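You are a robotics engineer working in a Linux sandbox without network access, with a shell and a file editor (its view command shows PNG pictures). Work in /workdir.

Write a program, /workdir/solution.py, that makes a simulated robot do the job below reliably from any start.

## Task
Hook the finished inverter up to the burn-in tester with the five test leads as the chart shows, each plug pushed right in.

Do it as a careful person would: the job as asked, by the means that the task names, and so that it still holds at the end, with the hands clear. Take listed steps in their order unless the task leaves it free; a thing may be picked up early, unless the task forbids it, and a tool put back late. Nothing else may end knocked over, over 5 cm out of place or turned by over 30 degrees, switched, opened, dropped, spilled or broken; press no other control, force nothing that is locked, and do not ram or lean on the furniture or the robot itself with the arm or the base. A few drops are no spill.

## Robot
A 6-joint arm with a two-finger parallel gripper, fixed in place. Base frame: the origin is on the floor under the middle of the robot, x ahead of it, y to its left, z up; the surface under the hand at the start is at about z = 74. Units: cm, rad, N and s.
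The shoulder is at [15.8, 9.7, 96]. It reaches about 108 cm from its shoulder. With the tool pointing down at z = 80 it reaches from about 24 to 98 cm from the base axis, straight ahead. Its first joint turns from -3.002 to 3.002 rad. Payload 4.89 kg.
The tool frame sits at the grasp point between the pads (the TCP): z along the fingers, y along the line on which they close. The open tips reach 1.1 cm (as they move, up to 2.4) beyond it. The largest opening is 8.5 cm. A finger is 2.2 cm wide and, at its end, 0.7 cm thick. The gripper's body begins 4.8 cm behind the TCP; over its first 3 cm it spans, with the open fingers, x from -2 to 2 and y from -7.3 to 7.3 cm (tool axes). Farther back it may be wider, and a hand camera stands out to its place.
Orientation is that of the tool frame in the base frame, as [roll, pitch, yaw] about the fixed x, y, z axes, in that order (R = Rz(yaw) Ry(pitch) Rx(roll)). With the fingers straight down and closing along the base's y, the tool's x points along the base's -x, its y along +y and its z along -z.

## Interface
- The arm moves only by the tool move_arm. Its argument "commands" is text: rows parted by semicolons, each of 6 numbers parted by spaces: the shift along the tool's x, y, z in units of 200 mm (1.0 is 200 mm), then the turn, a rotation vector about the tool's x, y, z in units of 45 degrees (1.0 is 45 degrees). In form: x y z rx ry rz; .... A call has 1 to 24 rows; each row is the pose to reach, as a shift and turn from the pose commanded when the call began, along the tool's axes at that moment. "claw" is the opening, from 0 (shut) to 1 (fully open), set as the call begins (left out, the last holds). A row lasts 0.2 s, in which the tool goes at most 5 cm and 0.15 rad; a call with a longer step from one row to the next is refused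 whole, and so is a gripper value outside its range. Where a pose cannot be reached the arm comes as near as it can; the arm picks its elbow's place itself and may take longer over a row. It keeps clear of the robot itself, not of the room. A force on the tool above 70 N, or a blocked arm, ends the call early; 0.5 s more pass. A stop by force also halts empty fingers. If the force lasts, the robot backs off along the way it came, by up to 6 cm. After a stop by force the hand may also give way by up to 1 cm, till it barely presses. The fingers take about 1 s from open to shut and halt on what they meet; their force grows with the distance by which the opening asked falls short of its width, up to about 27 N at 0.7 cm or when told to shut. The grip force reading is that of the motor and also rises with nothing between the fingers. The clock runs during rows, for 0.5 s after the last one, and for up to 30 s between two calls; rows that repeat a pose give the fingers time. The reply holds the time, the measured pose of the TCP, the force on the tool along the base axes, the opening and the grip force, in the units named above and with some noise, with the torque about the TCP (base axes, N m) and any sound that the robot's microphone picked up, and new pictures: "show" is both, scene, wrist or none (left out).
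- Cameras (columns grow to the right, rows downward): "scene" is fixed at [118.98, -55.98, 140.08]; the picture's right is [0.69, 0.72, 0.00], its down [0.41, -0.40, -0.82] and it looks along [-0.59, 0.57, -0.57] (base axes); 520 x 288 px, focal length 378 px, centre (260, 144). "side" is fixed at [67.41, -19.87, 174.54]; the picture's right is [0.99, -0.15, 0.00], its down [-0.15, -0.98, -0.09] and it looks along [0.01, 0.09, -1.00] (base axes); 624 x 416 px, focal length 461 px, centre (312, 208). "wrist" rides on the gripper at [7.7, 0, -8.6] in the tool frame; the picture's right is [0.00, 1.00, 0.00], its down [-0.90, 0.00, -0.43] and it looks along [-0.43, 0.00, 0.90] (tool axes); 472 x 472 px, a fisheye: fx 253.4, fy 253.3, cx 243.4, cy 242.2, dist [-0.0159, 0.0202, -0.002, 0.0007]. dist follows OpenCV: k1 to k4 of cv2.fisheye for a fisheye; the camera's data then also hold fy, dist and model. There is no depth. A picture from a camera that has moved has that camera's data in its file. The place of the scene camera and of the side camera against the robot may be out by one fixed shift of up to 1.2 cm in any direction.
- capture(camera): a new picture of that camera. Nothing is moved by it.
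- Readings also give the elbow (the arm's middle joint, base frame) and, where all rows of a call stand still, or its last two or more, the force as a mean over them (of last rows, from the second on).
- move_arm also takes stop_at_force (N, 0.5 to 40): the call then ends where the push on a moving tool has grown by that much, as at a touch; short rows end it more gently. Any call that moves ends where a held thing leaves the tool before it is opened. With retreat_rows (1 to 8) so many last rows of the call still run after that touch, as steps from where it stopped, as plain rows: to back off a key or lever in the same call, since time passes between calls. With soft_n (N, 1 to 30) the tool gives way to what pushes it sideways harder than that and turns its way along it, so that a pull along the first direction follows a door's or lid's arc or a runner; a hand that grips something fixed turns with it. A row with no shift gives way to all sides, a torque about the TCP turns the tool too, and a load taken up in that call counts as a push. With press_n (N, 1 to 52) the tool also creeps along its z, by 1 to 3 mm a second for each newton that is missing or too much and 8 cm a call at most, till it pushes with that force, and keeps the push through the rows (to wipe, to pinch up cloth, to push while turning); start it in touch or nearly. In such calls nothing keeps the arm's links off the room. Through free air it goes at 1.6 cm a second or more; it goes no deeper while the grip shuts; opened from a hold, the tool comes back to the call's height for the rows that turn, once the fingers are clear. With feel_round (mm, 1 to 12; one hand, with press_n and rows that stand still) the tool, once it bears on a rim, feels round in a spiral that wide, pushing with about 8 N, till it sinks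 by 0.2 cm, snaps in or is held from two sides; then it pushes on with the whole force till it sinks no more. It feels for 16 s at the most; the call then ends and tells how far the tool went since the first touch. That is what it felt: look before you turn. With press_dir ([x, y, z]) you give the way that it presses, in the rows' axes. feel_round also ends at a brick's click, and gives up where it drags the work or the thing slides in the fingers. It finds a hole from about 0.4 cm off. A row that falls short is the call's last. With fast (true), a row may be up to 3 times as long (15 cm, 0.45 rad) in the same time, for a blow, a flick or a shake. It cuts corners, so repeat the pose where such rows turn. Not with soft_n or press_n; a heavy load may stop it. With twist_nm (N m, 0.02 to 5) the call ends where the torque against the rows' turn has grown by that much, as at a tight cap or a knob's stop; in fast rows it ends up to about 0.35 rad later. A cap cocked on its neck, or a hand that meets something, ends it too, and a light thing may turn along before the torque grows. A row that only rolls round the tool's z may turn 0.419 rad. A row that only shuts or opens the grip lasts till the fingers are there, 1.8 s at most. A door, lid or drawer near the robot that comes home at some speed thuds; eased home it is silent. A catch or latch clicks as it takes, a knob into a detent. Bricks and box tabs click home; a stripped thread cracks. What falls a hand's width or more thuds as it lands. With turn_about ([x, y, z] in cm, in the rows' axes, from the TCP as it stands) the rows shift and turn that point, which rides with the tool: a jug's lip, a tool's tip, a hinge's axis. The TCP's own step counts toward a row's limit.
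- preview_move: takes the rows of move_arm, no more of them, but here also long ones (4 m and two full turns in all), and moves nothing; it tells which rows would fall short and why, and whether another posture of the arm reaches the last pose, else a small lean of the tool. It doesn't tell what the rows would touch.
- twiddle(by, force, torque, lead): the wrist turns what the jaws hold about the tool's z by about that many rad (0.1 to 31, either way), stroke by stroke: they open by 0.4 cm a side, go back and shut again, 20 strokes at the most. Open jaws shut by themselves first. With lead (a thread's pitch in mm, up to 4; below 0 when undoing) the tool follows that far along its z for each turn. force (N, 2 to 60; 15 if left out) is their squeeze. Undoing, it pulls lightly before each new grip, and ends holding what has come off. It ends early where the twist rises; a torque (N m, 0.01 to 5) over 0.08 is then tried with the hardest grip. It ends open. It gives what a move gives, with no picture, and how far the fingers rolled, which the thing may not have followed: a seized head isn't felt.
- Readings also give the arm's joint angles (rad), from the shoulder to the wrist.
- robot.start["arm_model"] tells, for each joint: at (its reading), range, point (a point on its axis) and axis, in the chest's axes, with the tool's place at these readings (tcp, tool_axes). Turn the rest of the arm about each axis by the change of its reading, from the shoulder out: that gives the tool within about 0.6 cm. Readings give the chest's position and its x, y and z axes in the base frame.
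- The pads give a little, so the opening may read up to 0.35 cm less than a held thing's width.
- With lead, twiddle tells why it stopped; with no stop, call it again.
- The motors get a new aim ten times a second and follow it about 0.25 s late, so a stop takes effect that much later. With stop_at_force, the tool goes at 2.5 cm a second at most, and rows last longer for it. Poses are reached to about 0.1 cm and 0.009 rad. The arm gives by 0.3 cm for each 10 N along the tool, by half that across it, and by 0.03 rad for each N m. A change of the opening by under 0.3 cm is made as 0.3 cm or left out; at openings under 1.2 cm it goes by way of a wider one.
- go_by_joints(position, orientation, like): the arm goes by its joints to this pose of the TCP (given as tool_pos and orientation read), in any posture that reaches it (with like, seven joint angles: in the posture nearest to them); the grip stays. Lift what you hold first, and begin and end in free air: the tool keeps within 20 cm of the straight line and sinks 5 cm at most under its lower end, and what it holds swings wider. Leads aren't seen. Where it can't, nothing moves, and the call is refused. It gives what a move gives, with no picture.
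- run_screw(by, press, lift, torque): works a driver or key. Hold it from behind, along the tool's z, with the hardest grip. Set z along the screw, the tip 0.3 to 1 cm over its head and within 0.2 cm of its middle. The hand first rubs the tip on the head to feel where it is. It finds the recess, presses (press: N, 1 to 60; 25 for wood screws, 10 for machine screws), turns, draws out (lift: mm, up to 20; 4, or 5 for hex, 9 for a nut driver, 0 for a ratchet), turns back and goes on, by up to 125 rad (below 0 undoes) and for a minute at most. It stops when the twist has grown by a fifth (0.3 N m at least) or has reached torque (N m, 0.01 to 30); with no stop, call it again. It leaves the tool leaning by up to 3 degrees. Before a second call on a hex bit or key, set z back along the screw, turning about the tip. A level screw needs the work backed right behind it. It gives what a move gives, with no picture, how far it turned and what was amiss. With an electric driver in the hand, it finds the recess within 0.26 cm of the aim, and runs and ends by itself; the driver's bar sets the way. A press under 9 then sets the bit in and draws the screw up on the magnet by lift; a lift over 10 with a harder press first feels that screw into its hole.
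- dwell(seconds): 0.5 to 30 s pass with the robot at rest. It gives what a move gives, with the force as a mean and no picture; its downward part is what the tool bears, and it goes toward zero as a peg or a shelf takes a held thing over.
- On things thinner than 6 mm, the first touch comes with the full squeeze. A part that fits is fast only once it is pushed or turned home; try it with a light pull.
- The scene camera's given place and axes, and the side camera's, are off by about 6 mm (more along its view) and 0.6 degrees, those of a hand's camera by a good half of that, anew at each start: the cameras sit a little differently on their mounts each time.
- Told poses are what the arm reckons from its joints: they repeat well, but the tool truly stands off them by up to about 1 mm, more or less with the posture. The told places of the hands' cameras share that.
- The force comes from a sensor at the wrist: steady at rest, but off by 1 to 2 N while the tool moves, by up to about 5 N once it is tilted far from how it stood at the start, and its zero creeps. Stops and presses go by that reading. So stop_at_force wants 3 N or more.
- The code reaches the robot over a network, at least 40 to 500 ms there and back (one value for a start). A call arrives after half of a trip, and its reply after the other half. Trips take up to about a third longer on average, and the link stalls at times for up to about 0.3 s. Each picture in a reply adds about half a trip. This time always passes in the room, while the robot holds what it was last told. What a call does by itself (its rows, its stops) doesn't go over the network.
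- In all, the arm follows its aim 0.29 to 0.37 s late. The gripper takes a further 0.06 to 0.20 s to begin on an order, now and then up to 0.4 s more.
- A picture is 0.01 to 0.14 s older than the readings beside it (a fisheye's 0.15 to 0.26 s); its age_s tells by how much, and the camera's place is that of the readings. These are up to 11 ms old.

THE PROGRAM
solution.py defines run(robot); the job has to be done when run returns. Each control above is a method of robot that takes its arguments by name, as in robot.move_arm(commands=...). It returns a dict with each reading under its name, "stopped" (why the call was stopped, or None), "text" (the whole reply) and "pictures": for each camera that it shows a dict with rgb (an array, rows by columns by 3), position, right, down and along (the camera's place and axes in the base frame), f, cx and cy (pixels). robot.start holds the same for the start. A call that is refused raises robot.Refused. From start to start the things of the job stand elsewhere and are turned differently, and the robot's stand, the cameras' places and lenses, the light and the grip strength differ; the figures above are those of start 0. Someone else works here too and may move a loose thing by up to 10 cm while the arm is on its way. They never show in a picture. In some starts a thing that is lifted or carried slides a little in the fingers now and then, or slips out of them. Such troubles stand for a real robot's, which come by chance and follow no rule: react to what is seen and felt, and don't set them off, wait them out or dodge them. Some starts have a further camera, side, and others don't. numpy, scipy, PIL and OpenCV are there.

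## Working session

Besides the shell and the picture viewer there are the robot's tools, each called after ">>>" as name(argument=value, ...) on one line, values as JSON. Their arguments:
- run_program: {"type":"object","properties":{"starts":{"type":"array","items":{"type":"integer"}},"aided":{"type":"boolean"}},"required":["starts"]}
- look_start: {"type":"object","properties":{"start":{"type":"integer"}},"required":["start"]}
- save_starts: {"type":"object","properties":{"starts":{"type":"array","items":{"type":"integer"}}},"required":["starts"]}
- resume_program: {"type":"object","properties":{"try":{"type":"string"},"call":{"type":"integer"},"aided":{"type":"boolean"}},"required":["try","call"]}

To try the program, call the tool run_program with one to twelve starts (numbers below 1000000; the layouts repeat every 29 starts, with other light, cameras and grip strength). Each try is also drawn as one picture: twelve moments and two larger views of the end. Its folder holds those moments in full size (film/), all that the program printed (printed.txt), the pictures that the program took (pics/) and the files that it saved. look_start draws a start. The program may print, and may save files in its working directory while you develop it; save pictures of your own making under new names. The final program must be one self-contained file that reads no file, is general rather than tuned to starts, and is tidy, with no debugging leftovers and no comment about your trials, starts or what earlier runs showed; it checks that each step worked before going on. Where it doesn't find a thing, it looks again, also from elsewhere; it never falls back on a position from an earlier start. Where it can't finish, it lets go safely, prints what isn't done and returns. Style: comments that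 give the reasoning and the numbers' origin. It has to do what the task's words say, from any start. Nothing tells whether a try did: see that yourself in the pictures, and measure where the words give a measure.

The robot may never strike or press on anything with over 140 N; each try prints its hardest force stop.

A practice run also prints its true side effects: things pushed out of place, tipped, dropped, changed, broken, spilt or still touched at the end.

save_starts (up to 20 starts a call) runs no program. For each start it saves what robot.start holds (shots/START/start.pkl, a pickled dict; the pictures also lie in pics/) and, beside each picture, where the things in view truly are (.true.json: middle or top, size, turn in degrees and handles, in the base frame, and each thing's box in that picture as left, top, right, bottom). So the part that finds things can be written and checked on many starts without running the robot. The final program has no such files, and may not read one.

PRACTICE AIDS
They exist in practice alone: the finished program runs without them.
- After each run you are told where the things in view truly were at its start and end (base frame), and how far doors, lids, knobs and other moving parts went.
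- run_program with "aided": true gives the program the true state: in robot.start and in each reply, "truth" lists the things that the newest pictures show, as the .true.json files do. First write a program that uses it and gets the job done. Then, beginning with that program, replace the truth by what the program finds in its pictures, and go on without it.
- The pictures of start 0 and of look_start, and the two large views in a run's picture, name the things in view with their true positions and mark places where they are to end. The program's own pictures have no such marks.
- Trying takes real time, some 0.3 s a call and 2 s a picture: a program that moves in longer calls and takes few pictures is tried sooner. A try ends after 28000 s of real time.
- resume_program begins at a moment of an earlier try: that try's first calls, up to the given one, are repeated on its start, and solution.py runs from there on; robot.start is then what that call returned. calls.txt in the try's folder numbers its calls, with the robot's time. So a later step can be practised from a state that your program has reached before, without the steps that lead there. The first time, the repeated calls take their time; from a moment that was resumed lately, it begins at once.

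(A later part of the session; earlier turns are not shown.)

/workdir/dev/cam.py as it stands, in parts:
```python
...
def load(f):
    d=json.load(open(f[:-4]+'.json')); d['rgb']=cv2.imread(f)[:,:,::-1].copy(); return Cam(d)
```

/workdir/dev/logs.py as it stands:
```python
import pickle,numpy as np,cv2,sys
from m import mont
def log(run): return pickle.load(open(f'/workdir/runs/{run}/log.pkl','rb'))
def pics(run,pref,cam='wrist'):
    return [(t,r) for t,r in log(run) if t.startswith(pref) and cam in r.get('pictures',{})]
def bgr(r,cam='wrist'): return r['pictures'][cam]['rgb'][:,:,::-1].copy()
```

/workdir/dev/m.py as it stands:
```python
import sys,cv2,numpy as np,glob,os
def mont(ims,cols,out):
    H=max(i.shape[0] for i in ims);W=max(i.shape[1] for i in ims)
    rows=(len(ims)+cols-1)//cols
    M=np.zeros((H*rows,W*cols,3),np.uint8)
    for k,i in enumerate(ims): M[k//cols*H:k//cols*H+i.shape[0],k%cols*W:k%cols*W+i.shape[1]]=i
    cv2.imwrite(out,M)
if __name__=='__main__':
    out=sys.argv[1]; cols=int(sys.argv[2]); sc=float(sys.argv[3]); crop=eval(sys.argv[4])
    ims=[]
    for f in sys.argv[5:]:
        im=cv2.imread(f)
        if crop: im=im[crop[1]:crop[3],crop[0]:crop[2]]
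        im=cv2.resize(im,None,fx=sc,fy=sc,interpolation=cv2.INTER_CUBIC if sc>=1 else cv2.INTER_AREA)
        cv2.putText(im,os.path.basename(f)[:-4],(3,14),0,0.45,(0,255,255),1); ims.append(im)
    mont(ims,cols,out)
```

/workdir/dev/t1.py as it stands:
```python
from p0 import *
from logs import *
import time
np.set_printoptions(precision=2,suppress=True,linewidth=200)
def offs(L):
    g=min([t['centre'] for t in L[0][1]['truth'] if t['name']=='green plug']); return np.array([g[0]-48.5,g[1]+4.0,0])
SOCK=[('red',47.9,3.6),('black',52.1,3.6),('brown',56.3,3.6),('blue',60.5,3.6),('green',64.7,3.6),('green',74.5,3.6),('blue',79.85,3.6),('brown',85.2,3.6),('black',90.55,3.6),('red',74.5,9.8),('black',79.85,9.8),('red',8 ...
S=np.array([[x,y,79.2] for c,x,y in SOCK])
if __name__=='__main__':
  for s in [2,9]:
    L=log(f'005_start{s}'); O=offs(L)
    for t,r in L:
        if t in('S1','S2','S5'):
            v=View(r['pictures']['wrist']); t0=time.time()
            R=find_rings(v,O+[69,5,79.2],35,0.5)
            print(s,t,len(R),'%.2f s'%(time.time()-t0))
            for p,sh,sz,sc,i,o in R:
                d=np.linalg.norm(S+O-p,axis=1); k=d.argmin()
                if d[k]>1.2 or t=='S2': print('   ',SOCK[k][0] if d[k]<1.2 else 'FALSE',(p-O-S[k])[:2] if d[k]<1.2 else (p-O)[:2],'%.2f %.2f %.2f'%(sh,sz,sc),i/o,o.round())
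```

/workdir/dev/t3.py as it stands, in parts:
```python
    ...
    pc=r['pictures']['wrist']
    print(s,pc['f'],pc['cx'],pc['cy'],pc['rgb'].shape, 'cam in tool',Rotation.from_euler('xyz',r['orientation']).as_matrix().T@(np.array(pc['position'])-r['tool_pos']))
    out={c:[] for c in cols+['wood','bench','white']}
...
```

```bash
cd /workdir/dev; cat > sight.py <<'E'
import itertools
import math
from collections import namedtuple

import cv2
import numpy as np
from scipy import ndimage
from scipy.optimize import least_squares
from scipy.spatial.transform import Rotation

# Sizes of the equipment in cm, measured in calibrated pictures.
BENCH_Z = 74.0          # from the task; only a first guess, the heights are triangulated
BOX_HEIGHT = 5.2        # inverter and tester
RING_R = 1.15           # coloured ring round a socket; the chart's dots are as large
LABEL_OFFSET = 2.1      # a socket's name is printed this far in front of it
PLUG_R = 0.65
PLUG_BODY = 3.2
PLUG_PIN = 1.8
RACK_TOP = 5.4          # top of a racked plug over the bench

HUES = {"red": 0.0, "brown": 22.0, "green": 130.0, "blue": 222.0}   # degrees
COLOURS = [*HUES, "black"]
UP = np.array([0.0, 0.0, 1.0])
LEVEL = np.eye(3)

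Ring = namedtuple("Ring", "place colour rim rgb")


def unit(vector):
    return np.asarray(vector, float) / np.linalg.norm(vector)


def distance(a, b):
    return float(np.linalg.norm(np.subtract(a, b)))


def spokes(count):
    angles = np.arange(count) * 2 * np.pi / count
    return np.stack([np.cos(angles), np.sin(angles), np.zeros(count)], 1)


def grid(centre, half_u, half_v, step, axes=LEVEL):
    """Points of a plane, laid out like a picture: axes[0] to the right, axes[1] upward."""
    u, v = np.meshgrid(np.arange(-half_u, half_u, step), np.arange(half_v, -half_v, -step))
    return centre + u[..., None] * axes[0] + v[..., None] * axes[1]


def peaks(score, least, size):
    rows, cols = np.nonzero((score >= least) & (score == ndimage.maximum_filter(score, size)))
    return sorted(zip(rows, cols), key=lambda at: -score[at])


class View:
    """A picture with its camera. `mount` corrects the told pose: a shift and a turn in camera axes."""

    def __init__(self, picture, mount=None):
        self.rgb = picture["rgb"].astype(np.float32)
        self.told_place = np.array(picture["position"], float)
        self.told_axes = Rotation.from_matrix([picture["right"], picture["down"], picture["along"]]).as_matrix()
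        self.focal = np.array([picture["f"], picture.get("fy", picture["f"])])
        self.centre = np.array([picture["cx"], picture["cy"]])
        self.dist = picture.get("dist")
        self.mount = np.zeros(6) if mount is None else mount

    def blank_gripper(self):
        """Blanks the wrist picture's dark corners and the wedge that the fingers fill (angles in rad)."""
        rows, cols = np.indices(self.rgb.shape[:2])
        right, down = (cols - self.centre[0]) / self.focal[0], (rows - self.centre[1]) / self.focal[1]
        fingers = down > 0.055 + 0.5 * np.maximum(np.abs(right) - 0.22, 0)
        self.rgb[fingers | (np.hypot(right, down) > 1.03)] = np.nan
        return self

    def pose(self, mount=None):
        mount = self.mount if mount is None else mount
        return (self.told_place + mount[:3] @ self.told_axes,
                Rotation.from_rotvec(mount[3:]).as_matrix() @ self.told_axes)

    def project(self, points, mount=None):
        place, axes = self.pose(mount)
        local = (points - place) @ axes.T
        off_axis = np.maximum(np.hypot(local[..., 0], local[..., 1]), 1e-9)
        if self.dist is None:
            radius = off_axis / np.maximum(local[..., 2], 1e-3)
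        else:
            angle = np.minimum(np.arctan2(off_axis, local[..., 2]), 1.6)
            radius = angle * np.polyval([*self.dist[::-1], 1.0], angle ** 2)
        return local[..., :2] * (radius / off_axis)[..., None] * self.focal + self.centre

    def sample(self, points):
        """The colours seen at a two-dimensional array of points; NaN where they are out of sight."""
        pixels = self.project(points).astype(np.float32)
        return cv2.remap(self.rgb, pixels[..., 0], pixels[..., 1], cv2.INTER_LINEAR, borderValue=(np.nan,) * 3)

    def shows(self, place, radius):
        return bool(np.isfinite(self.sample(place + radius * spokes(8)[None])).all())


def hsv(colours):
    """Hue in degrees, saturation from 0 to 1 and value from 0 to 255."""
    flat = np.nan_to_num(colours).astype(np.float32).reshape(1, -1, 3)
    return np.moveaxis(cv2.cvtColor(flat, cv2.COLOR_RGB2HSV).reshape(np.shape(colours)), -1, 0)


def hue_gap(a, b):
    return np.abs((a - b + 180) % 360 - 180)


def name_colour(rgb):
    hue, saturation, _ = hsv(rgb)
    return "black" if saturation < 0.25 else min(HUES, key=lambda name: hue_gap(hue, HUES[name]))


def fit_rim(view, centre, axes):
    """Fits a circle to the dark-to-light edge round `centre`; gives its middle and the share of rim on it."""
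    ways = spokes(48)
    radii = RING_R + np.arange(-0.5, 0.51, 0.025)
    for _ in range(2):
        profiles = view.sample(centre + (ways @ axes)[:, None] * radii[:, None]).sum(-1)
        edge = np.nan_to_num(ndimage.gaussian_filter1d(profiles, 2.0, axis=1, order=1))[:, 4:-4]
        weight = np.clip(edge.max(1) / max(np.percentile(edge.max(1), 70), 1e-6), 0, 1)
        found = radii[4:-4][edge.argmax(1)] - RING_R
        terms = np.c_[ways[:, :2], np.ones(len(ways))]      # shift in the plane, change of radius
        fit = np.zeros(3)
        for tolerance in (0.3, 0.2, 0.12, 0.08, 0.05, 0.05):  # a cable across the rim drops out by steps
            trust = weight / (1 + ((found - terms @ fit) / tolerance) ** 2) ** 2
            fit = np.linalg.solve(terms.T @ (terms * trust[:, None]) + np.diag([0.1, 0.1, 2]), terms.T @ (trust * found))
        centre = centre + fit[:2] @ axes[:2]
    return centre, float(np.mean((np.abs(found - terms @ fit) < 0.09) & (weight > 0.3)))


def find_rings(view, centre, half, least, axes=LEVEL):
    """Coloured discs on a light ground in a plane, with at least the share `least` of their rim in sight."""
    step = 0.15
    points = grid(centre, half, half, step, axes)
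    light = np.log(view.sample(points).min(-1) + 8)

    def light_at(offset):
        warp = np.float32([[1, 0, -offset[0] / step], [0, 1, offset[1] / step]])
        return cv2.warpAffine(light, warp, light.shape[::-1], borderValue=np.nan)

    # Each spoke casts one vote at most, so that a few strong edges cannot pass for a disc.
    votes = [np.clip((light_at(way * (RING_R + 0.3)) - light_at(way * (RING_R - 0.3))) / 0.3, -1, 1)
             for way in spokes(16)]
    score = cv2.GaussianBlur(np.nan_to_num(votes).mean(0), (0, 0), 1.0)
    rings = []
    for at in peaks(score, least, 15):
        place, rim = fit_rim(view, points[at], axes)
        band = view.sample(place + 0.75 * (spokes(24) @ axes)[None])[0]
        if rim >= least and np.isfinite(band).any():
            rgb = np.nanmedian(band, 0)
            rings.append(Ring(place, name_colour(rgb), rim, rgb))
    return rings
E
cat > t5.py <<'E'
from sight import *
import pickle,json,glob,time
from t1 import SOCK,S
np.set_printoptions(precision=2,suppress=True,linewidth=200)
for s in range(0,40):
    st=pickle.load(open(f'/workdir/shots/{s}/start.pkl','rb'))
    T=json.load(open(glob.glob(f'/workdir/shots/{s}/pics/*scene.true.json')[0]))
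    T=T if isinstance(T,list) else [v for v in T.values() if isinstance(v,list)][0]
    inv=[t for t in T if 'inverter' in t['name']][0]['centre']
    O=np.array([inv[0]-55.5,inv[1]-6.6,0])
    out=[]
    for cam in ('scene','side','wrist'):
        v=View(st['pictures'][cam])
        if cam=='wrist': v.blank_gripper()
        t0=time.time()
        R=find_rings(v,np.array([70,5,79.2]),45,0.7)
        good=[r for r in R if np.linalg.norm(S+O-r.place,axis=1).min()<2.5]
        ok=sum(SOCK[np.linalg.norm(S+O-r.place,axis=1).argmin()][0]==r.colour for r in good)
        out.append('%s %2d/%2d false %d'%(cam,ok,len(good),len(R)-len(good)))
    print(s,*out,'%.2f'%(time.time()-t0))
E
python3 t5.py | awk 'NR%2==0'
```

```text
1 scene 11/11 false 0 side 12/12 false 0 wrist  4/ 4 false 0 0.14Traceback (most recent call last):
  File "/workdir/dev/t5.py", line 9, in <module>
    inv=[t for t in T if 'inverter' in t['name']][0]['centre']
        ~~~~~~~~~~~~~~~~~~~~~~~~~~~~~~~~~~~~~~~~~^^^
IndexError: list index out of range
```

```bash
cd /workdir/dev; ls; python3 - <<'E'
import re
s=open('t5.py').read()
s=s.replace("""    T=json.load(open(glob.glob(f'/workdir/shots/{s}/pics/*scene.true.json')[0]))
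    T=T if isinstance(T,list) else [v for v in T.values() if isinstance(v,list)][0]
""","""    T=[]
    for f in glob.glob(f'/workdir/shots/{s}/pics/*.true.json'):
        J=json.load(open(f)); T+=J if isinstance(J,list) else [v for v in J.values() if isinstance(v,list)][0]
""")
open('t5.py','w').write(s)
E
python3 t5.py
```

```text
cam.py
lib0.py
lib1.py
logs.py
m.py
mont.py
mounts.pkl
p0.py
sight.py
t1.py
t2.py
t3.py
t4.py
t5.py
0 scene 12/12 false 0 side 12/12 false 3 wrist  3/ 3 false 0 0.10
1 scene 11/11 false 0 side 12/12 false 0 wrist  4/ 4 false 0 0.10Traceback (most recent call last):
  File "/workdir/dev/t5.py", line 10, in <module>
    inv=[t for t in T if 'inverter' in t['name']][0]['centre']
        ~~~~~~~~~~~~~~~~~~~~~~~~~~~~~~~~~~~~~~~~~^^^
IndexError: list index out of range
```

```bash
cd /workdir/dev; ls ../shots/2 ../shots/2/pics; python3 - <<'E'
import json,glob
for f in glob.glob('/workdir/shots/2/pics/*.true.json'):
    J=json.load(open(f)); T=J if isinstance(J,list) else [v for v in J.values() if isinstance(v,list)][0]
    print(f,[t['name'] for t in T])
E
sed -i "s/    inv=\[t for t in T if 'inverter' in t\['name'\]\]\[0\]\['centre'\]/    g=max(t['centre'] for t in T if t['name']=='green plug')/; s/O=np.array(\[inv\[0\]-55.5,inv\[1\]-6.6,0\])/O=np.array([g[0]-89.5,g[1]+4,0])/" t5.py; python3 t5.py
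```

```text
../shots/2:
pics
start.pkl

../shots/2/pics:
000_scene.json
000_scene.png
000_scene.true.json
000_side.json
000_side.png
000_side.true.json
000_wrist.json
000_wrist.png
000_wrist.true.json
/workdir/shots/2/pics/000_wrist.true.json ['red test lead', 'red plug', 'red plug', 'black test lead', 'black plug', 'black plug', 'brown test lead', 'brown plug', 'brown plug', 'blue test lead', 'blue plug', 'blue plug', 'green test lead', 'green plug', 'green plug']
/workdir/shots/2/pics/000_side.true.json ['red test lead', 'red plug', 'red plug', 'black test lead', 'black plug', 'black plug', 'brown test lead', 'brown plug', 'brown plug', 'blue test lead', 'blue plug', 'blue plug', 'green test lead', 'green plug', 'green plug']
/workdir/shots/2/pics/000_scene.true.json ['red test lead', 'red plug', 'red plug', 'black test lead', 'black plug', 'black plug', 'brown test lead', 'brown plug', 'brown plug', 'blue test lead', 'blue plug', 'blue plug', 'green test lead', 'green plug', 'green plug']
0 scene 12/12 false 0 side 12/12 false 3 wrist  3/ 3 false 0 0.10
1 scene 11/11 false 0 side 12/12 false 0 wrist  4/ 4 false 0 0.11
2 scene 12/12 false 0 side 12/12 false 0 wrist  2/ 2 false 0 0.11
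3 scene 11/12 false 0 side 12/12 false 0 wrist  5/ 5 false 0 0.10
4 scene 12/12 false 0 side 12/12 false 0 wrist  5/ 5 false 0 0.11
5 scene 11/11 false 0 side 12/12 false 0 wrist  3/ 3 false 0 0.10
6 scene 12/12 false 0 side 12/12 false 0 wrist  5/ 5 false 0 0.11
7 scene  4/ 6 false 6 side 11/12 false 0 wrist  3/ 3 false 0 0.10
8 scene 10/12 false 0 side 10/12 false 0 wrist  4/ 5 false 0 0.10
9 scene 11/11 false 0 side 12/12 false 0 wrist  0/ 0 false 0 0.09
10 scene 12/12 false 0 side 12/12 false 0 wrist  6/ 6 false 0 0.10
11 scene 11/11 false 0 side 11/12 false 0 wrist  5/ 5 false 0 0.10
12 scene 11/12 false 0 side 12/12 false 0 wrist  2/ 2 false 0 0.10
13 scene 11/11 false 0 side 12/12 false 0 wrist  8/ 8 false 0 0.10
14 scene 11/12 false 0 side 12/12 false 0 wrist  2/ 2 false 0 0.11
15 scene 12/12 false 0 side 11/11 false 0 wrist  2/ 2 false 0 0.11
16 scene 10/11 false 0 side 11/11 false 0 wrist  4/ 4 false 0 0.11
17 scene  9/12 false 0 side 12/12 false 0 wrist  4/ 4 false 0 0.11
18 scene 12/12 false 0 side 12/12 false 0 wrist  6/ 6 false 0 0.11
19 scene 10/12 false 0 side 10/12 false 0 wrist  4/ 4 false 0 0.11
20 scene 12/12 false 0 side 11/11 false 0 wrist  5/ 5 false 0 0.11
21 scene 12/12 false 0 side 12/12 false 8 wrist  3/ 3 false 0 0.11
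22 scene 11/12 false 0 side 12/12 false 4 wrist  0/ 0 false 0 0.11
23 scene 11/11 false 0 side 12/12 false 3 wrist  0/ 0 false 0 0.10
24 scene 12/12 false 0 side 12/12 false 0 wrist  3/ 3 false 0 0.10
25 scene  8/ 8 false 0 side 12/12 false 0 wrist  0/ 0 false 0 0.11
26 scene 11/12 false 0 side 12/12 false 0 wrist  4/ 4 false 0 0.10
27 scene  8/ 8 false 0 side  9/12 false 0 wrist  0/ 0 false 0 0.10
28 scene  5/ 6 false 6 side 12/12 false 0 wrist  5/ 5 false 0 0.10
29 scene 10/12 false 0 side 12/12 false 0 wrist  7/ 7 false 0 0.10
30 scene 12/12 false 0 side 11/12 false 0 wrist  5/ 5 false 0 0.10
31 scene  2/ 3 false 8 side 11/11 false 1 wrist  0/ 0 false 0 0.10
32 scene 11/11 false 0 side 12/12 false 0 wrist  4/ 4 false 0 0.10
33 scene 12/12 false 0 side 12/12 false 0 wrist  1/ 1 false 0 0.10
34 scene 12/12 false 0 side 11/12 false 0 wrist  3/ 3 false 0 0.10
35 scene 10/12 false 0 side 11/12 false 0 wrist  6/ 6 false 0 0.11
36 scene  6/11 false 1 side 12/12 false 1 wrist  4/ 4 false 0 0.10
37 scene 12/12 false 3 side  0/ 0 false 12 wrist  0/ 0 false 0 0.10
38 scene 11/11 false 0 side 12/12 false 0 wrist  1/ 1 false 0 0.10
39 scene 12/12 false 0 side 12/12 false 0 wrist  1/ 1 false 0 0.13
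```

```bash
cd /workdir/dev; python3 - <<'E'
from sight import *
from m import mont
import pickle
ims=[]
for s,cam in [(7,'scene'),(28,'scene'),(31,'scene'),(36,'scene'),(37,'side'),(21,'side')]:
    st=pickle.load(open(f'/workdir/shots/{s}/start.pkl','rb'))
    v=View(st['pictures'][cam]); im=st['pictures'][cam]['rgb'][:,:,::-1].copy()
    for r in find_rings(v,np.array([70,5,79.2]),45,0.7):
        cv2.circle(im,tuple(int(x) for x in v.project(r.place)),9,(255,0,255),1)
    out=np.zeros((416,624,3),np.uint8); h,w=im.shape[:2]; out[:min(h,416),:min(w,624)]=im[:416,:624]
    ims.append(out); print(s,cam,v.told_place)
mont(ims,3,'/workdir/view/a.png')
E
```

```text
7 scene [121.07 -30.02 154.55]
28 scene [115.56 -28.86 153.38]
31 scene [  4.81 -32.19 147.14]
36 scene [122.74 -26.17 154.45]
37 side [ 11.66 -45.27 138.44]
21 side [ 78.79 -19.01 171.52]
```

View /workdir/view/a.png

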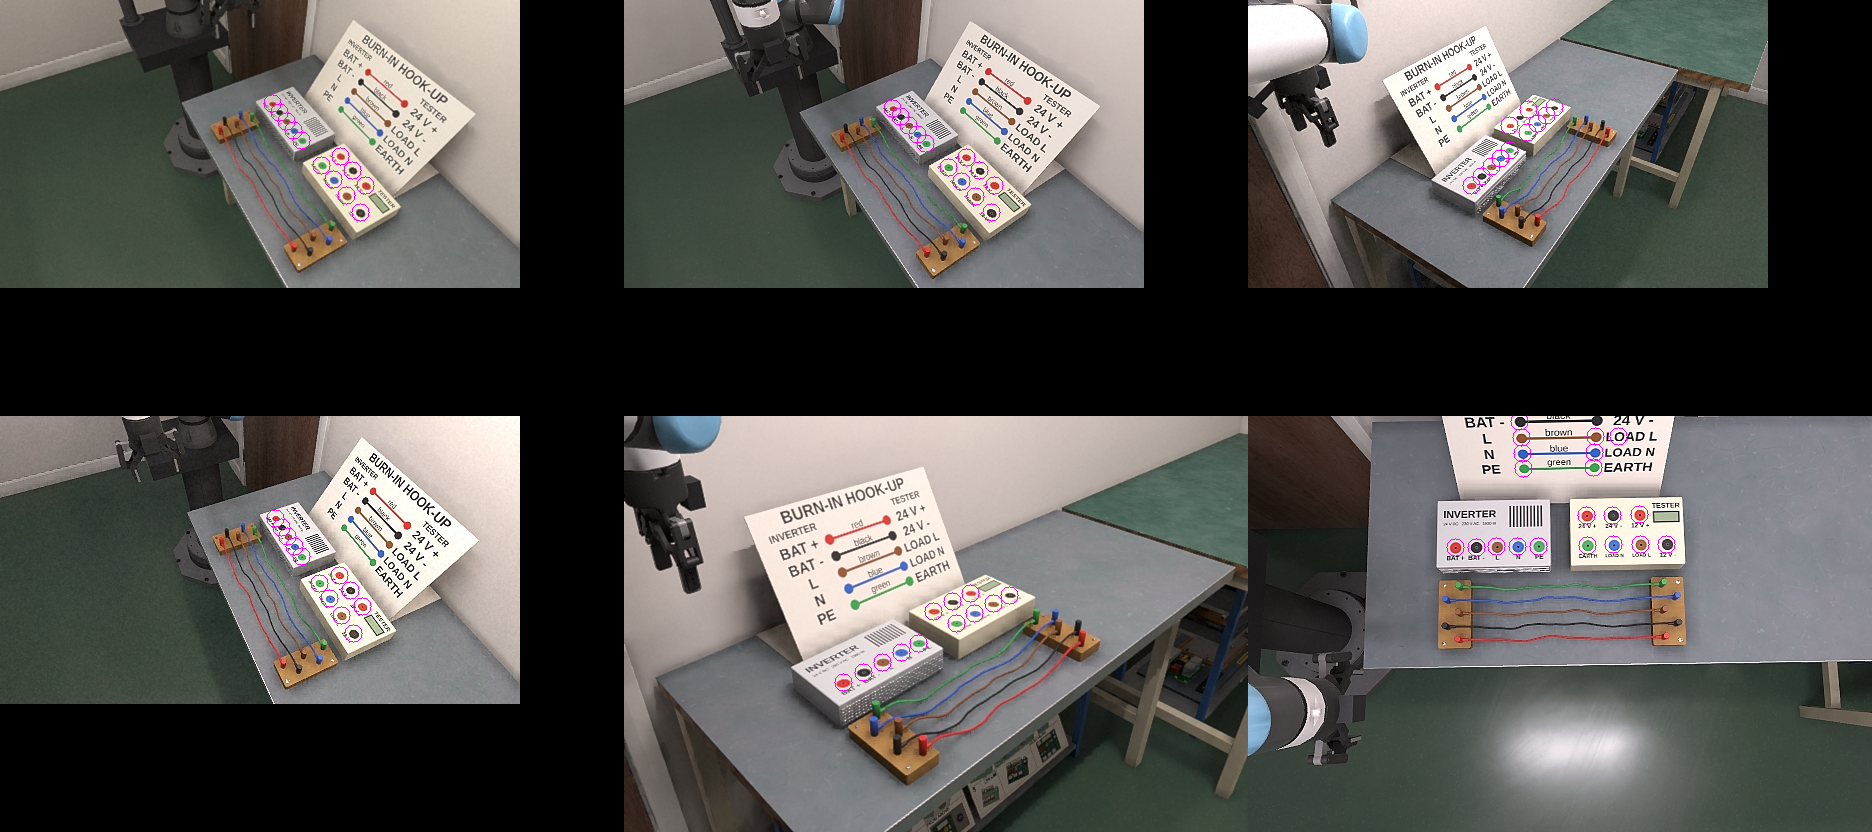

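```bash
cd /workdir/dev; cat > plugs.py <<'E'
from sight import *


def ramp(value, low, high):
    return np.clip((value - low) / (high - low), 0, 1)


def likeness(colours, colour, palette):
    """How much each pixel looks like a lead of that colour, from 0 to 1; NaN where out of sight.

    Shade and gloss leave the hue alone, so it is compared with that of the socket rings in the
    same light. Brown lies only 10 degrees from the racks' wood, hence its narrow window.
    """
    hue, saturation, value = hsv(colours)
    ring_hue, _, ring_value = hsv(palette[colour])
    if colour == "black":
        like = ramp(value / ring_value, 1.9, 1.3) * ramp(saturation * value, 30, 18)
    else:
        window = {"brown": 5.0, "red": 8.0}.get(colour, 20.0)
        like = np.exp(-0.5 * (hue_gap(hue, ring_hue) / window) ** 2) * ramp(saturation, 0.2, 0.4)
    return np.where(np.isfinite(colours[..., 0]), like, np.nan)


def spot_plugs(views, centre, half, palette):
    """Upright plugs with their tops at the height of `centre`: for each colour (score, top), best first."""
    step = 0.2
    tops = grid(centre, half, half, step)
    radius = np.linalg.norm(grid(np.zeros(3), 1.4, 1.5, step), axis=-1)
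    core, halo = radius < 0.5, (radius > 0.9) & (radius < 1.35)
    core, halo = core / core.sum(), halo / halo.sum()
    slices = [[view.sample(tops - depth * UP) for depth in (0.0, 0.9, 1.8)] for view in views]
    found = {}
    for colour in COLOURS:
        scores = []
        for layers in slices:
            like = [likeness(layer, colour, palette) for layer in layers]
            # A plug fills its core at every height; a cable is too thin and a ring or shadow too wide.
            filled = np.min([ndimage.correlate(layer, core) for layer in like], 0)
            scores.append(filled - ndimage.correlate(like[0], halo))
        seen = np.isfinite(scores).sum(0)
        score = np.nansum(scores, 0) / np.maximum(seen, min(len(views), 2))
        found[colour] = [(float(score[at]), tops[at]) for at in peaks(score, 0.1, 11)]
    return found


def outline_strength(view, tops):
    """How well the outline of an upright plug fits the picture's edges, for each of the tops (n by 3)."""
    sight = tops.mean(0) - view.pose()[0]
    side = unit(np.cross(sight, UP))
    rim = spokes(20)
    flanks = [(way * PLUG_R - depth * UP, way) for way in (side, -side) for depth in np.arange(0.3, 2.5, 0.3)]
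    offsets = np.array([*rim * PLUG_R, *[offset for offset, _ in flanks]])
    normals = np.array([*rim, *[way for _, way in flanks]])
    inside, outside = (view.sample(tops[:, None] + offsets + gap * normals) for gap in (-0.09, 0.09))
    return np.sqrt(np.linalg.norm(inside - outside, axis=-1)).mean(1)


def fit_plug(views, top, reach, rise=0.0):
    """Refines a plug's top within `reach` sideways and `rise` in height, coarse to fine."""
    for scale in (1.0, 0.2):
        heights = np.linspace(-rise, rise, 9 if rise else 1) * scale
        tops = np.concatenate([grid(top + height * UP, reach * scale, reach * scale, reach * scale / 8).reshape(-1, 3)
                               for height in heights])
        top = tops[np.nansum([outline_strength(view, tops) for view in views], 0).argmax()]
    return top
E
cat > t6.py <<'E'
from plugs import *
from logs import *
from t1 import offs,S,SOCK
import time
M=pickle.load(open('mounts.pkl','rb'))
for s in [2,4,9,14,23,26]:
    L=log(f'005_start{s}'); O=offs(L)
    views=[View(r['pictures']['wrist'],M[s]).blank_gripper() for t,r in L if t in('S1','S2','S3','S4','S5')]
    R=[r for v in views for r in find_rings(v,O+[69,5,79.2],28,0.85)]
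    pal={c:np.median([r.rgb for r in R if r.colour==c],0) for c in COLOURS}
    t0=time.time()
    F=spot_plugs(views,O+[69,0,79.4],35,pal)
    print(s,'%.1f s'%(time.time()-t0),*[c+' '+' '.join('%.2f'%a for a,_ in F[c][:3])+' |' for c in COLOURS])
    E=[];E2=[];E3=[]
    for c in COLOURS:
        T=np.array([t['centre'] for t in L[0][1]['truth'] if t['name']==c+' plug'])+[0,0,2.5]
        for a,p in F[c][:2]:
            k=np.linalg.norm(T-p,axis=1).argmin(); E.append(p-T[k])
            q=fit_plug([v for v in views if v.shows(p,1.5)],p,0.5,0.6); E2.append(q-T[k])
            r=[r for t,r in L if t=='pre %s %s'%(c,'I' if p[0]-O[0]<69 else 'T')][0]
            T2=np.array([t['centre'] for t in r['truth'] if t['name']==c+' plug'])+[0,0,2.5]
            q=fit_plug([View(r['pictures']['wrist'],M[s]).blank_gripper()],p,0.6); E3.append(q-T2[np.linalg.norm(T2-p,axis=1).argmin()])
    for e in (E,E2,E3): print('    mean',np.mean(e,0),'max dev',np.abs(e-np.mean(e,0)).max(0),end='')
    print()
E
python3 t6.py
```

```text
2 0.5 s red 0.63 0.56 0.28 | brown 0.68 0.64 0.54 | green 0.81 0.63 0.37 | blue 0.83 0.75 0.52 | black 0.71 0.58 0.56 |
    mean [0.52 3.66 0.  ] max dev [ 5.58 15.14  0.  ]    mean [ 0.55  3.44 -0.13] max dev [ 6.04 15.46  0.85]    mean [0.48 3.39 0.  ] max dev [ 5.4  14.99  0.  ]
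4 0.5 s red 0.57 0.41 0.28 | brown 0.70 0.55 0.50 | green 0.82 0.69 0.42 | blue 0.85 0.80 0.52 | black 0.67 0.56 0.46 |
    mean [0.56 3.52 0.  ] max dev [ 5.34 15.48  0.  ]    mean [0.59 3.34 0.04] max dev [ 5.83 15.46  0.56]    mean [0.68 3.41 0.  ] max dev [ 5.51 15.46  0.  ]
9 0.5 s red 0.57 0.40 0.28 | brown 0.65 0.61 0.54 | green 0.78 0.62 0.37 | blue 0.79 0.73 0.38 | black 0.65 0.63 0.53 |
    mean [0.48 3.6  0.  ] max dev [ 5.62 15.2   0.  ]    mean [0.55 3.49 0.  ] max dev [ 6.02 15.48  0.72]    mean [0.59 3.34 0.  ] max dev [ 5.98 15.28  0.  ]
14 0.5 s red 0.55 0.40 0.28 | brown 0.75 0.66 0.51 | green 0.84 0.69 0.43 | blue 0.80 0.79 0.53 | black 0.79 0.61 0.52 |
    mean [0.5  3.68 0.  ] max dev [ 5.2  15.52  0.  ]    mean [ 0.5   3.44 -0.1 ] max dev [ 5.11 15.36  0.82]    mean [0.43 3.47 0.  ] max dev [ 5.44 15.13  0.  ]
23 0.5 s red 0.56 0.41 0.28 | brown 0.72 0.72 0.53 | green 0.80 0.64 0.45 | blue 0.87 0.75 0.52 | black 0.70 0.58 0.49 |
    mean [0.62 3.56 0.  ] max dev [ 5.08 15.24  0.  ]    mean [0.61 3.37 0.1 ] max dev [ 5.2  15.53  0.38]    mean [0.73 3.44 0.  ] max dev [ 5.5  15.27  0.  ]
26 0.5 s red 0.56 0.40 0.28 | brown 0.73 0.69 0.53 | green 0.78 0.70 0.41 | blue 0.86 0.78 0.56 | black 0.73 0.61 0.52 |
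    mean [0.58 3.62 0.  ] max dev [ 5.12 15.38  0.  ]    mean [ 0.59  3.38 -0.02] max dev [ 5.21 15.42  0.44]    mean [0.55 3.46 0.  ] max dev [ 5.44 15.25  0.  ]
```

```bash
cd /workdir/dev; python3 - <<'E'
s=open('t6.py').read()
s=s.replace("    print(s,'%.1f s'","    F={c:[(a,p) for a,p in F[c] if np.linalg.norm(S+O-p,axis=1).min()>2.5] for c in F}\n    if s in(2,4): print(*[c+' '+' '.join('%.2f(%.0f,%.0f)'%(a,*(p-O)[:2]) for a,p in F[c][:4])+' |' for c in COLOURS])\n    print(s,'%.1f s'")
open('t6.py','w').write(s)
E
python3 t6.py
```

```text
red 0.63(48,-14) 0.20(55,-14) 0.20(54,-14) 0.19(69,-13) | brown 0.68(89,-9) 0.64(49,-9) 0.27(63,32) 0.20(82,-9) | green 0.81(49,-4) 0.63(89,-4) 0.35(53,-4) 0.24(80,23) | blue 0.83(46,-7) 0.75(92,-7) 0.23(85,31) 0.22(80,-6) | black 0.71(46,-12) 0.56(48,-1) 0.54(50,-1) 0.36(92,-12) |
2 0.5 s red 0.63 0.20 0.20 | brown 0.68 0.64 0.27 | green 0.81 0.63 0.35 | blue 0.83 0.75 0.23 | black 0.71 0.56 0.54 |
    mean [0.88 1.3  0.  ] max dev [5.82 9.4  0.  ]    mean [ 0.74  1.08 -0.11] max dev [5.51 9.8  0.83]    mean [0.74 1.19 0.  ] max dev [5.24 9.63 0.  ]
red 0.41(48,-15) 0.20(52,-15) 0.19(54,-14) 0.18(60,-14) | brown 0.70(90,-10) 0.55(48,-9) 0.27(63,32) 0.21(83,32) | green 0.82(49,-4) 0.69(90,-4) 0.42(53,-4) 0.25(81,-4) | blue 0.85(46,-7) 0.80(93,-7) 0.27(81,-6) 0.25(86,-7) | black 0.67(46,-12) 0.46(49,-2) 0.45(50,-1) 0.42(51,-5) |
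4 0.5 s red 0.41 0.20 0.19 | brown 0.70 0.55 0.27 | green 0.82 0.69 0.42 | blue 0.85 0.80 0.27 | black 0.67 0.46 0.45 |
    mean [0.66 1.06 0.  ] max dev [2.44 9.44 0.  ]    mean [0.52 1.01 0.1 ] max dev [2.31 9.87 0.62]    mean [0.7  1.11 0.  ] max dev [2.42 9.96 0.  ]
9 0.5 s red 0.40 0.28 0.19 | brown 0.65 0.61 0.26 | green 0.78 0.62 0.37 | blue 0.79 0.73 0.24 | black 0.65 0.53 0.47 |
    mean [0.14 1.26 0.  ] max dev [1.36 9.64 0.  ]    mean [ 0.04  1.17 -0.18] max dev [1.32 9.57 0.84]    mean [0.14 1.05 0.  ] max dev [ 0.94 10.01  0.  ]
14 0.5 s red 0.40 0.17 0.17 | brown 0.75 0.66 0.21 | green 0.84 0.69 0.40 | blue 0.80 0.79 0.26 | black 0.79 0.52 0.50 |
    mean [1.1  1.34 0.  ] max dev [8.6  9.36 0.  ]    mean [ 1.07  1.26 -0.2 ] max dev [9.05 9.63 0.52]    mean [0.9  1.31 0.  ] max dev [8.08 9.77 0.  ]
23 0.5 s red 0.41 0.22 0.18 | brown 0.72 0.72 0.28 | green 0.80 0.64 0.45 | blue 0.87 0.75 0.26 | black 0.70 0.49 0.40 |
    mean [0.74 1.2  0.  ] max dev [2.96 9.5  0.  ]    mean [0.59 1.12 0.22] max dev [2.51 9.71 0.5 ]    mean [0.68 1.16 0.  ] max dev [2.3  9.71 0.  ]
26 0.5 s red 0.40 0.21 0.18 | brown 0.73 0.69 0.28 | green 0.78 0.70 0.41 | blue 0.86 0.78 0.27 | black 0.73 0.52 0.51 |
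    mean [0.56 1.24 0.  ] max dev [2.74 9.46 0.  ]    mean [ 0.53  1.12 -0.13] max dev [2.38 9.64 0.41]    mean [0.41 1.2  0.  ] max dev [2.17 9.73 0.  ]
```

```bash
cd /workdir/dev; cat > arm.py <<'E'
from sight import *

GRIP_AHEAD = 1.0        # middle of the shut pads beyond the TCP
TRAVEL_Z = 108.0        # above the chart's top edge (about 101) with the fingers to spare
ROW_SHIFT, ROW_TURN = 4.5, 0.14     # per row, a little under move_arm's limits


def heading(vector):
    return math.degrees(math.atan2(vector[1], vector[0]))


def compass(degrees):
    return np.array([math.cos(math.radians(degrees)), math.sin(math.radians(degrees)), 0.0])


def wrap(degrees):
    return (degrees + 180) % 360 - 180


def turn(axis, degrees):
    return Rotation.from_rotvec(math.radians(degrees) * unit(axis)).as_matrix()


def hand_axes(yaw, lean=0.0, toward=None):
    """Tool axes with the fingers down and the camera behind the heading `yaw`.

    The fingers lean by `lean` degrees toward the heading `toward`, by default that of `yaw`.
    """
    hinge = np.cross(compass(yaw if toward is None else toward), UP)
    return turn(hinge, lean) @ turn(UP, yaw) @ np.diag([-1.0, 1.0, -1.0])


class Arm:
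    """Moves the grip point (the middle of the pads) to poses in the base frame."""

    def __init__(self, robot):
        self.robot = robot
        self.aim = None
        self.snaps = 0
        self.note(robot.start)
        self.camera = self.axes.T @ (np.array(robot.start["pictures"]["wrist"]["position"]) - self.place)

    def note(self, reply):
        self.reply = reply
        self.axes = Rotation.from_euler("xyz", reply["orientation"]).as_matrix()
        self.place = np.array(reply["tool_pos"]) + GRIP_AHEAD * self.axes[:, 2]
        self.gap = reply["finger_gap"]
        self.stopped = reply["stopped"]
        self.snaps += "snap" in str(reply.get("heard"))
        # Rows count from the commanded pose. It is tracked here, but after a stop, a press or a
        # pose out of reach the robot goes on from where it stands.
        if (self.aim is None or self.stopped or distance(self.aim[0], self.place) > 0.2
                or Rotation.from_matrix(self.aim[1].T @ self.axes).magnitude() > 0.015):
            self.aim = self.place, self.axes

    def move(self, place=None, axes=None, rest=0, **options):
        """Goes in a straight line, then stands for `rest` rows; options are those of move_arm."""
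        place = self.aim[0] if place is None else np.asarray(place, float)
        axes = self.aim[1] if axes is None else axes
        start, frame = self.aim
        shift = frame.T @ (place - GRIP_AHEAD * axes[:, 2] - start + GRIP_AHEAD * frame[:, 2])
        twist = Rotation.from_matrix(frame.T @ axes).as_rotvec()
        count = max(1, math.ceil(max(np.linalg.norm(shift) / ROW_SHIFT, np.linalg.norm(twist) / ROW_TURN)))
        if count + rest > 24:
            self.move((start + place) / 2, frame @ Rotation.from_rotvec(twist / 2).as_matrix())
            return self.move(place, axes, rest, **options)
        last = np.r_[shift / 20, twist / (np.pi / 4)]
        rows = [last * min(row / count, 1) for row in range(1, count + rest + 1)]
        self.aim = place, axes
        self.note(self.robot.move_arm(commands=";".join(" ".join(f"{value:.5f}" for value in row) for row in rows),
                                      **options))

    def rise_to(self, z, **options):
        if self.place[2] < z - 0.2:
            self.move([*self.aim[0][:2], z], **options)

    def picture(self, place=None, axes=None, **options):
        """A wrist picture from that pose; the extra row lets the arm settle, as the picture lags."""
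        self.move(place, axes, rest=1, show="wrist", **options)
        return self.reply["pictures"]["wrist"]

    def picture_of(self, target, axes, span):
        """A picture from `span` cm away that has the target well clear of the fingers."""
        return self.picture(target - span * axes[:, 2] - axes @ self.camera, axes)
E
cat > survey_run.py <<'E'
from arm import *
import pickle
def row_axes(places):
    def on_line(pair):
        return np.sum(np.abs(np.cross(places - pair[0], unit(pair[1] - pair[0]))[:, 2]) < 0.6), distance(*pair)
    a, b = max(itertools.combinations(places, 2), key=on_line)
    return (heading(b - a) + 90) % 180 - 90

def run(robot):
    arm = Arm(robot); log=[('start',robot.start)]
    try:
        rings = find_rings(View(robot.start['pictures']['scene']), np.array([70, 0, 79.2]), 50, 0.7)
        P = np.array([r.place for r in rings]); C = P.mean(0); yaw = row_axes(P)
        arm.rise_to(TRAVEL_Z, claw=0.35)
        v = View(arm.picture_of(C, hand_axes(yaw - 90), 38)).blank_gripper(); log.append(('V0', arm.reply))
        if arm.gap>4: arm.move(claw=0.35)
        P = np.array([r.place for r in find_rings(v, C, 40, 0.85)]); C = P.mean(0); yaw = row_axes(P)
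        print(len(rings), len(P), C, yaw)
        F = turn(UP, yaw)
        for k,(at, y, lean, toward, span) in enumerate([((-2,19,8),-90,35,90,28),((12,-5,0),-90,20,0,22),((-16,-5,0),-75,0,0,22),((-17,-8,0),0,15,180,23),((0,-5,0),0,30,0,24),((15,-7,0),60,20,30,23)]):
            arm.picture_of(C + F @ at, hand_axes(yaw + y, lean, yaw + toward), span); log.append((f'V{k+1}', arm.reply))
            print(k+1, arm.place.round(1), arm.stopped, arm.reply['time'])
    finally:
        pickle.dump(log, open('log.pkl', 'wb'))
E
cat > build.py <<'E'
import sys,re
out=''
for f in sys.argv[1:]:
    out+=re.sub(r'^from (sight|arm|plugs|chart|job|main) import \*\n','',open(f).read(),flags=re.M)+'\n'
open('/workdir/solution.py','w').write(out)
E
cp ../solution.py aided005.py; python3 build.py sight.py arm.py survey_run.py; python3 -c "import ast;ast.parse(open('/workdir/solution.py').read())"
```

```text
(no output)
```

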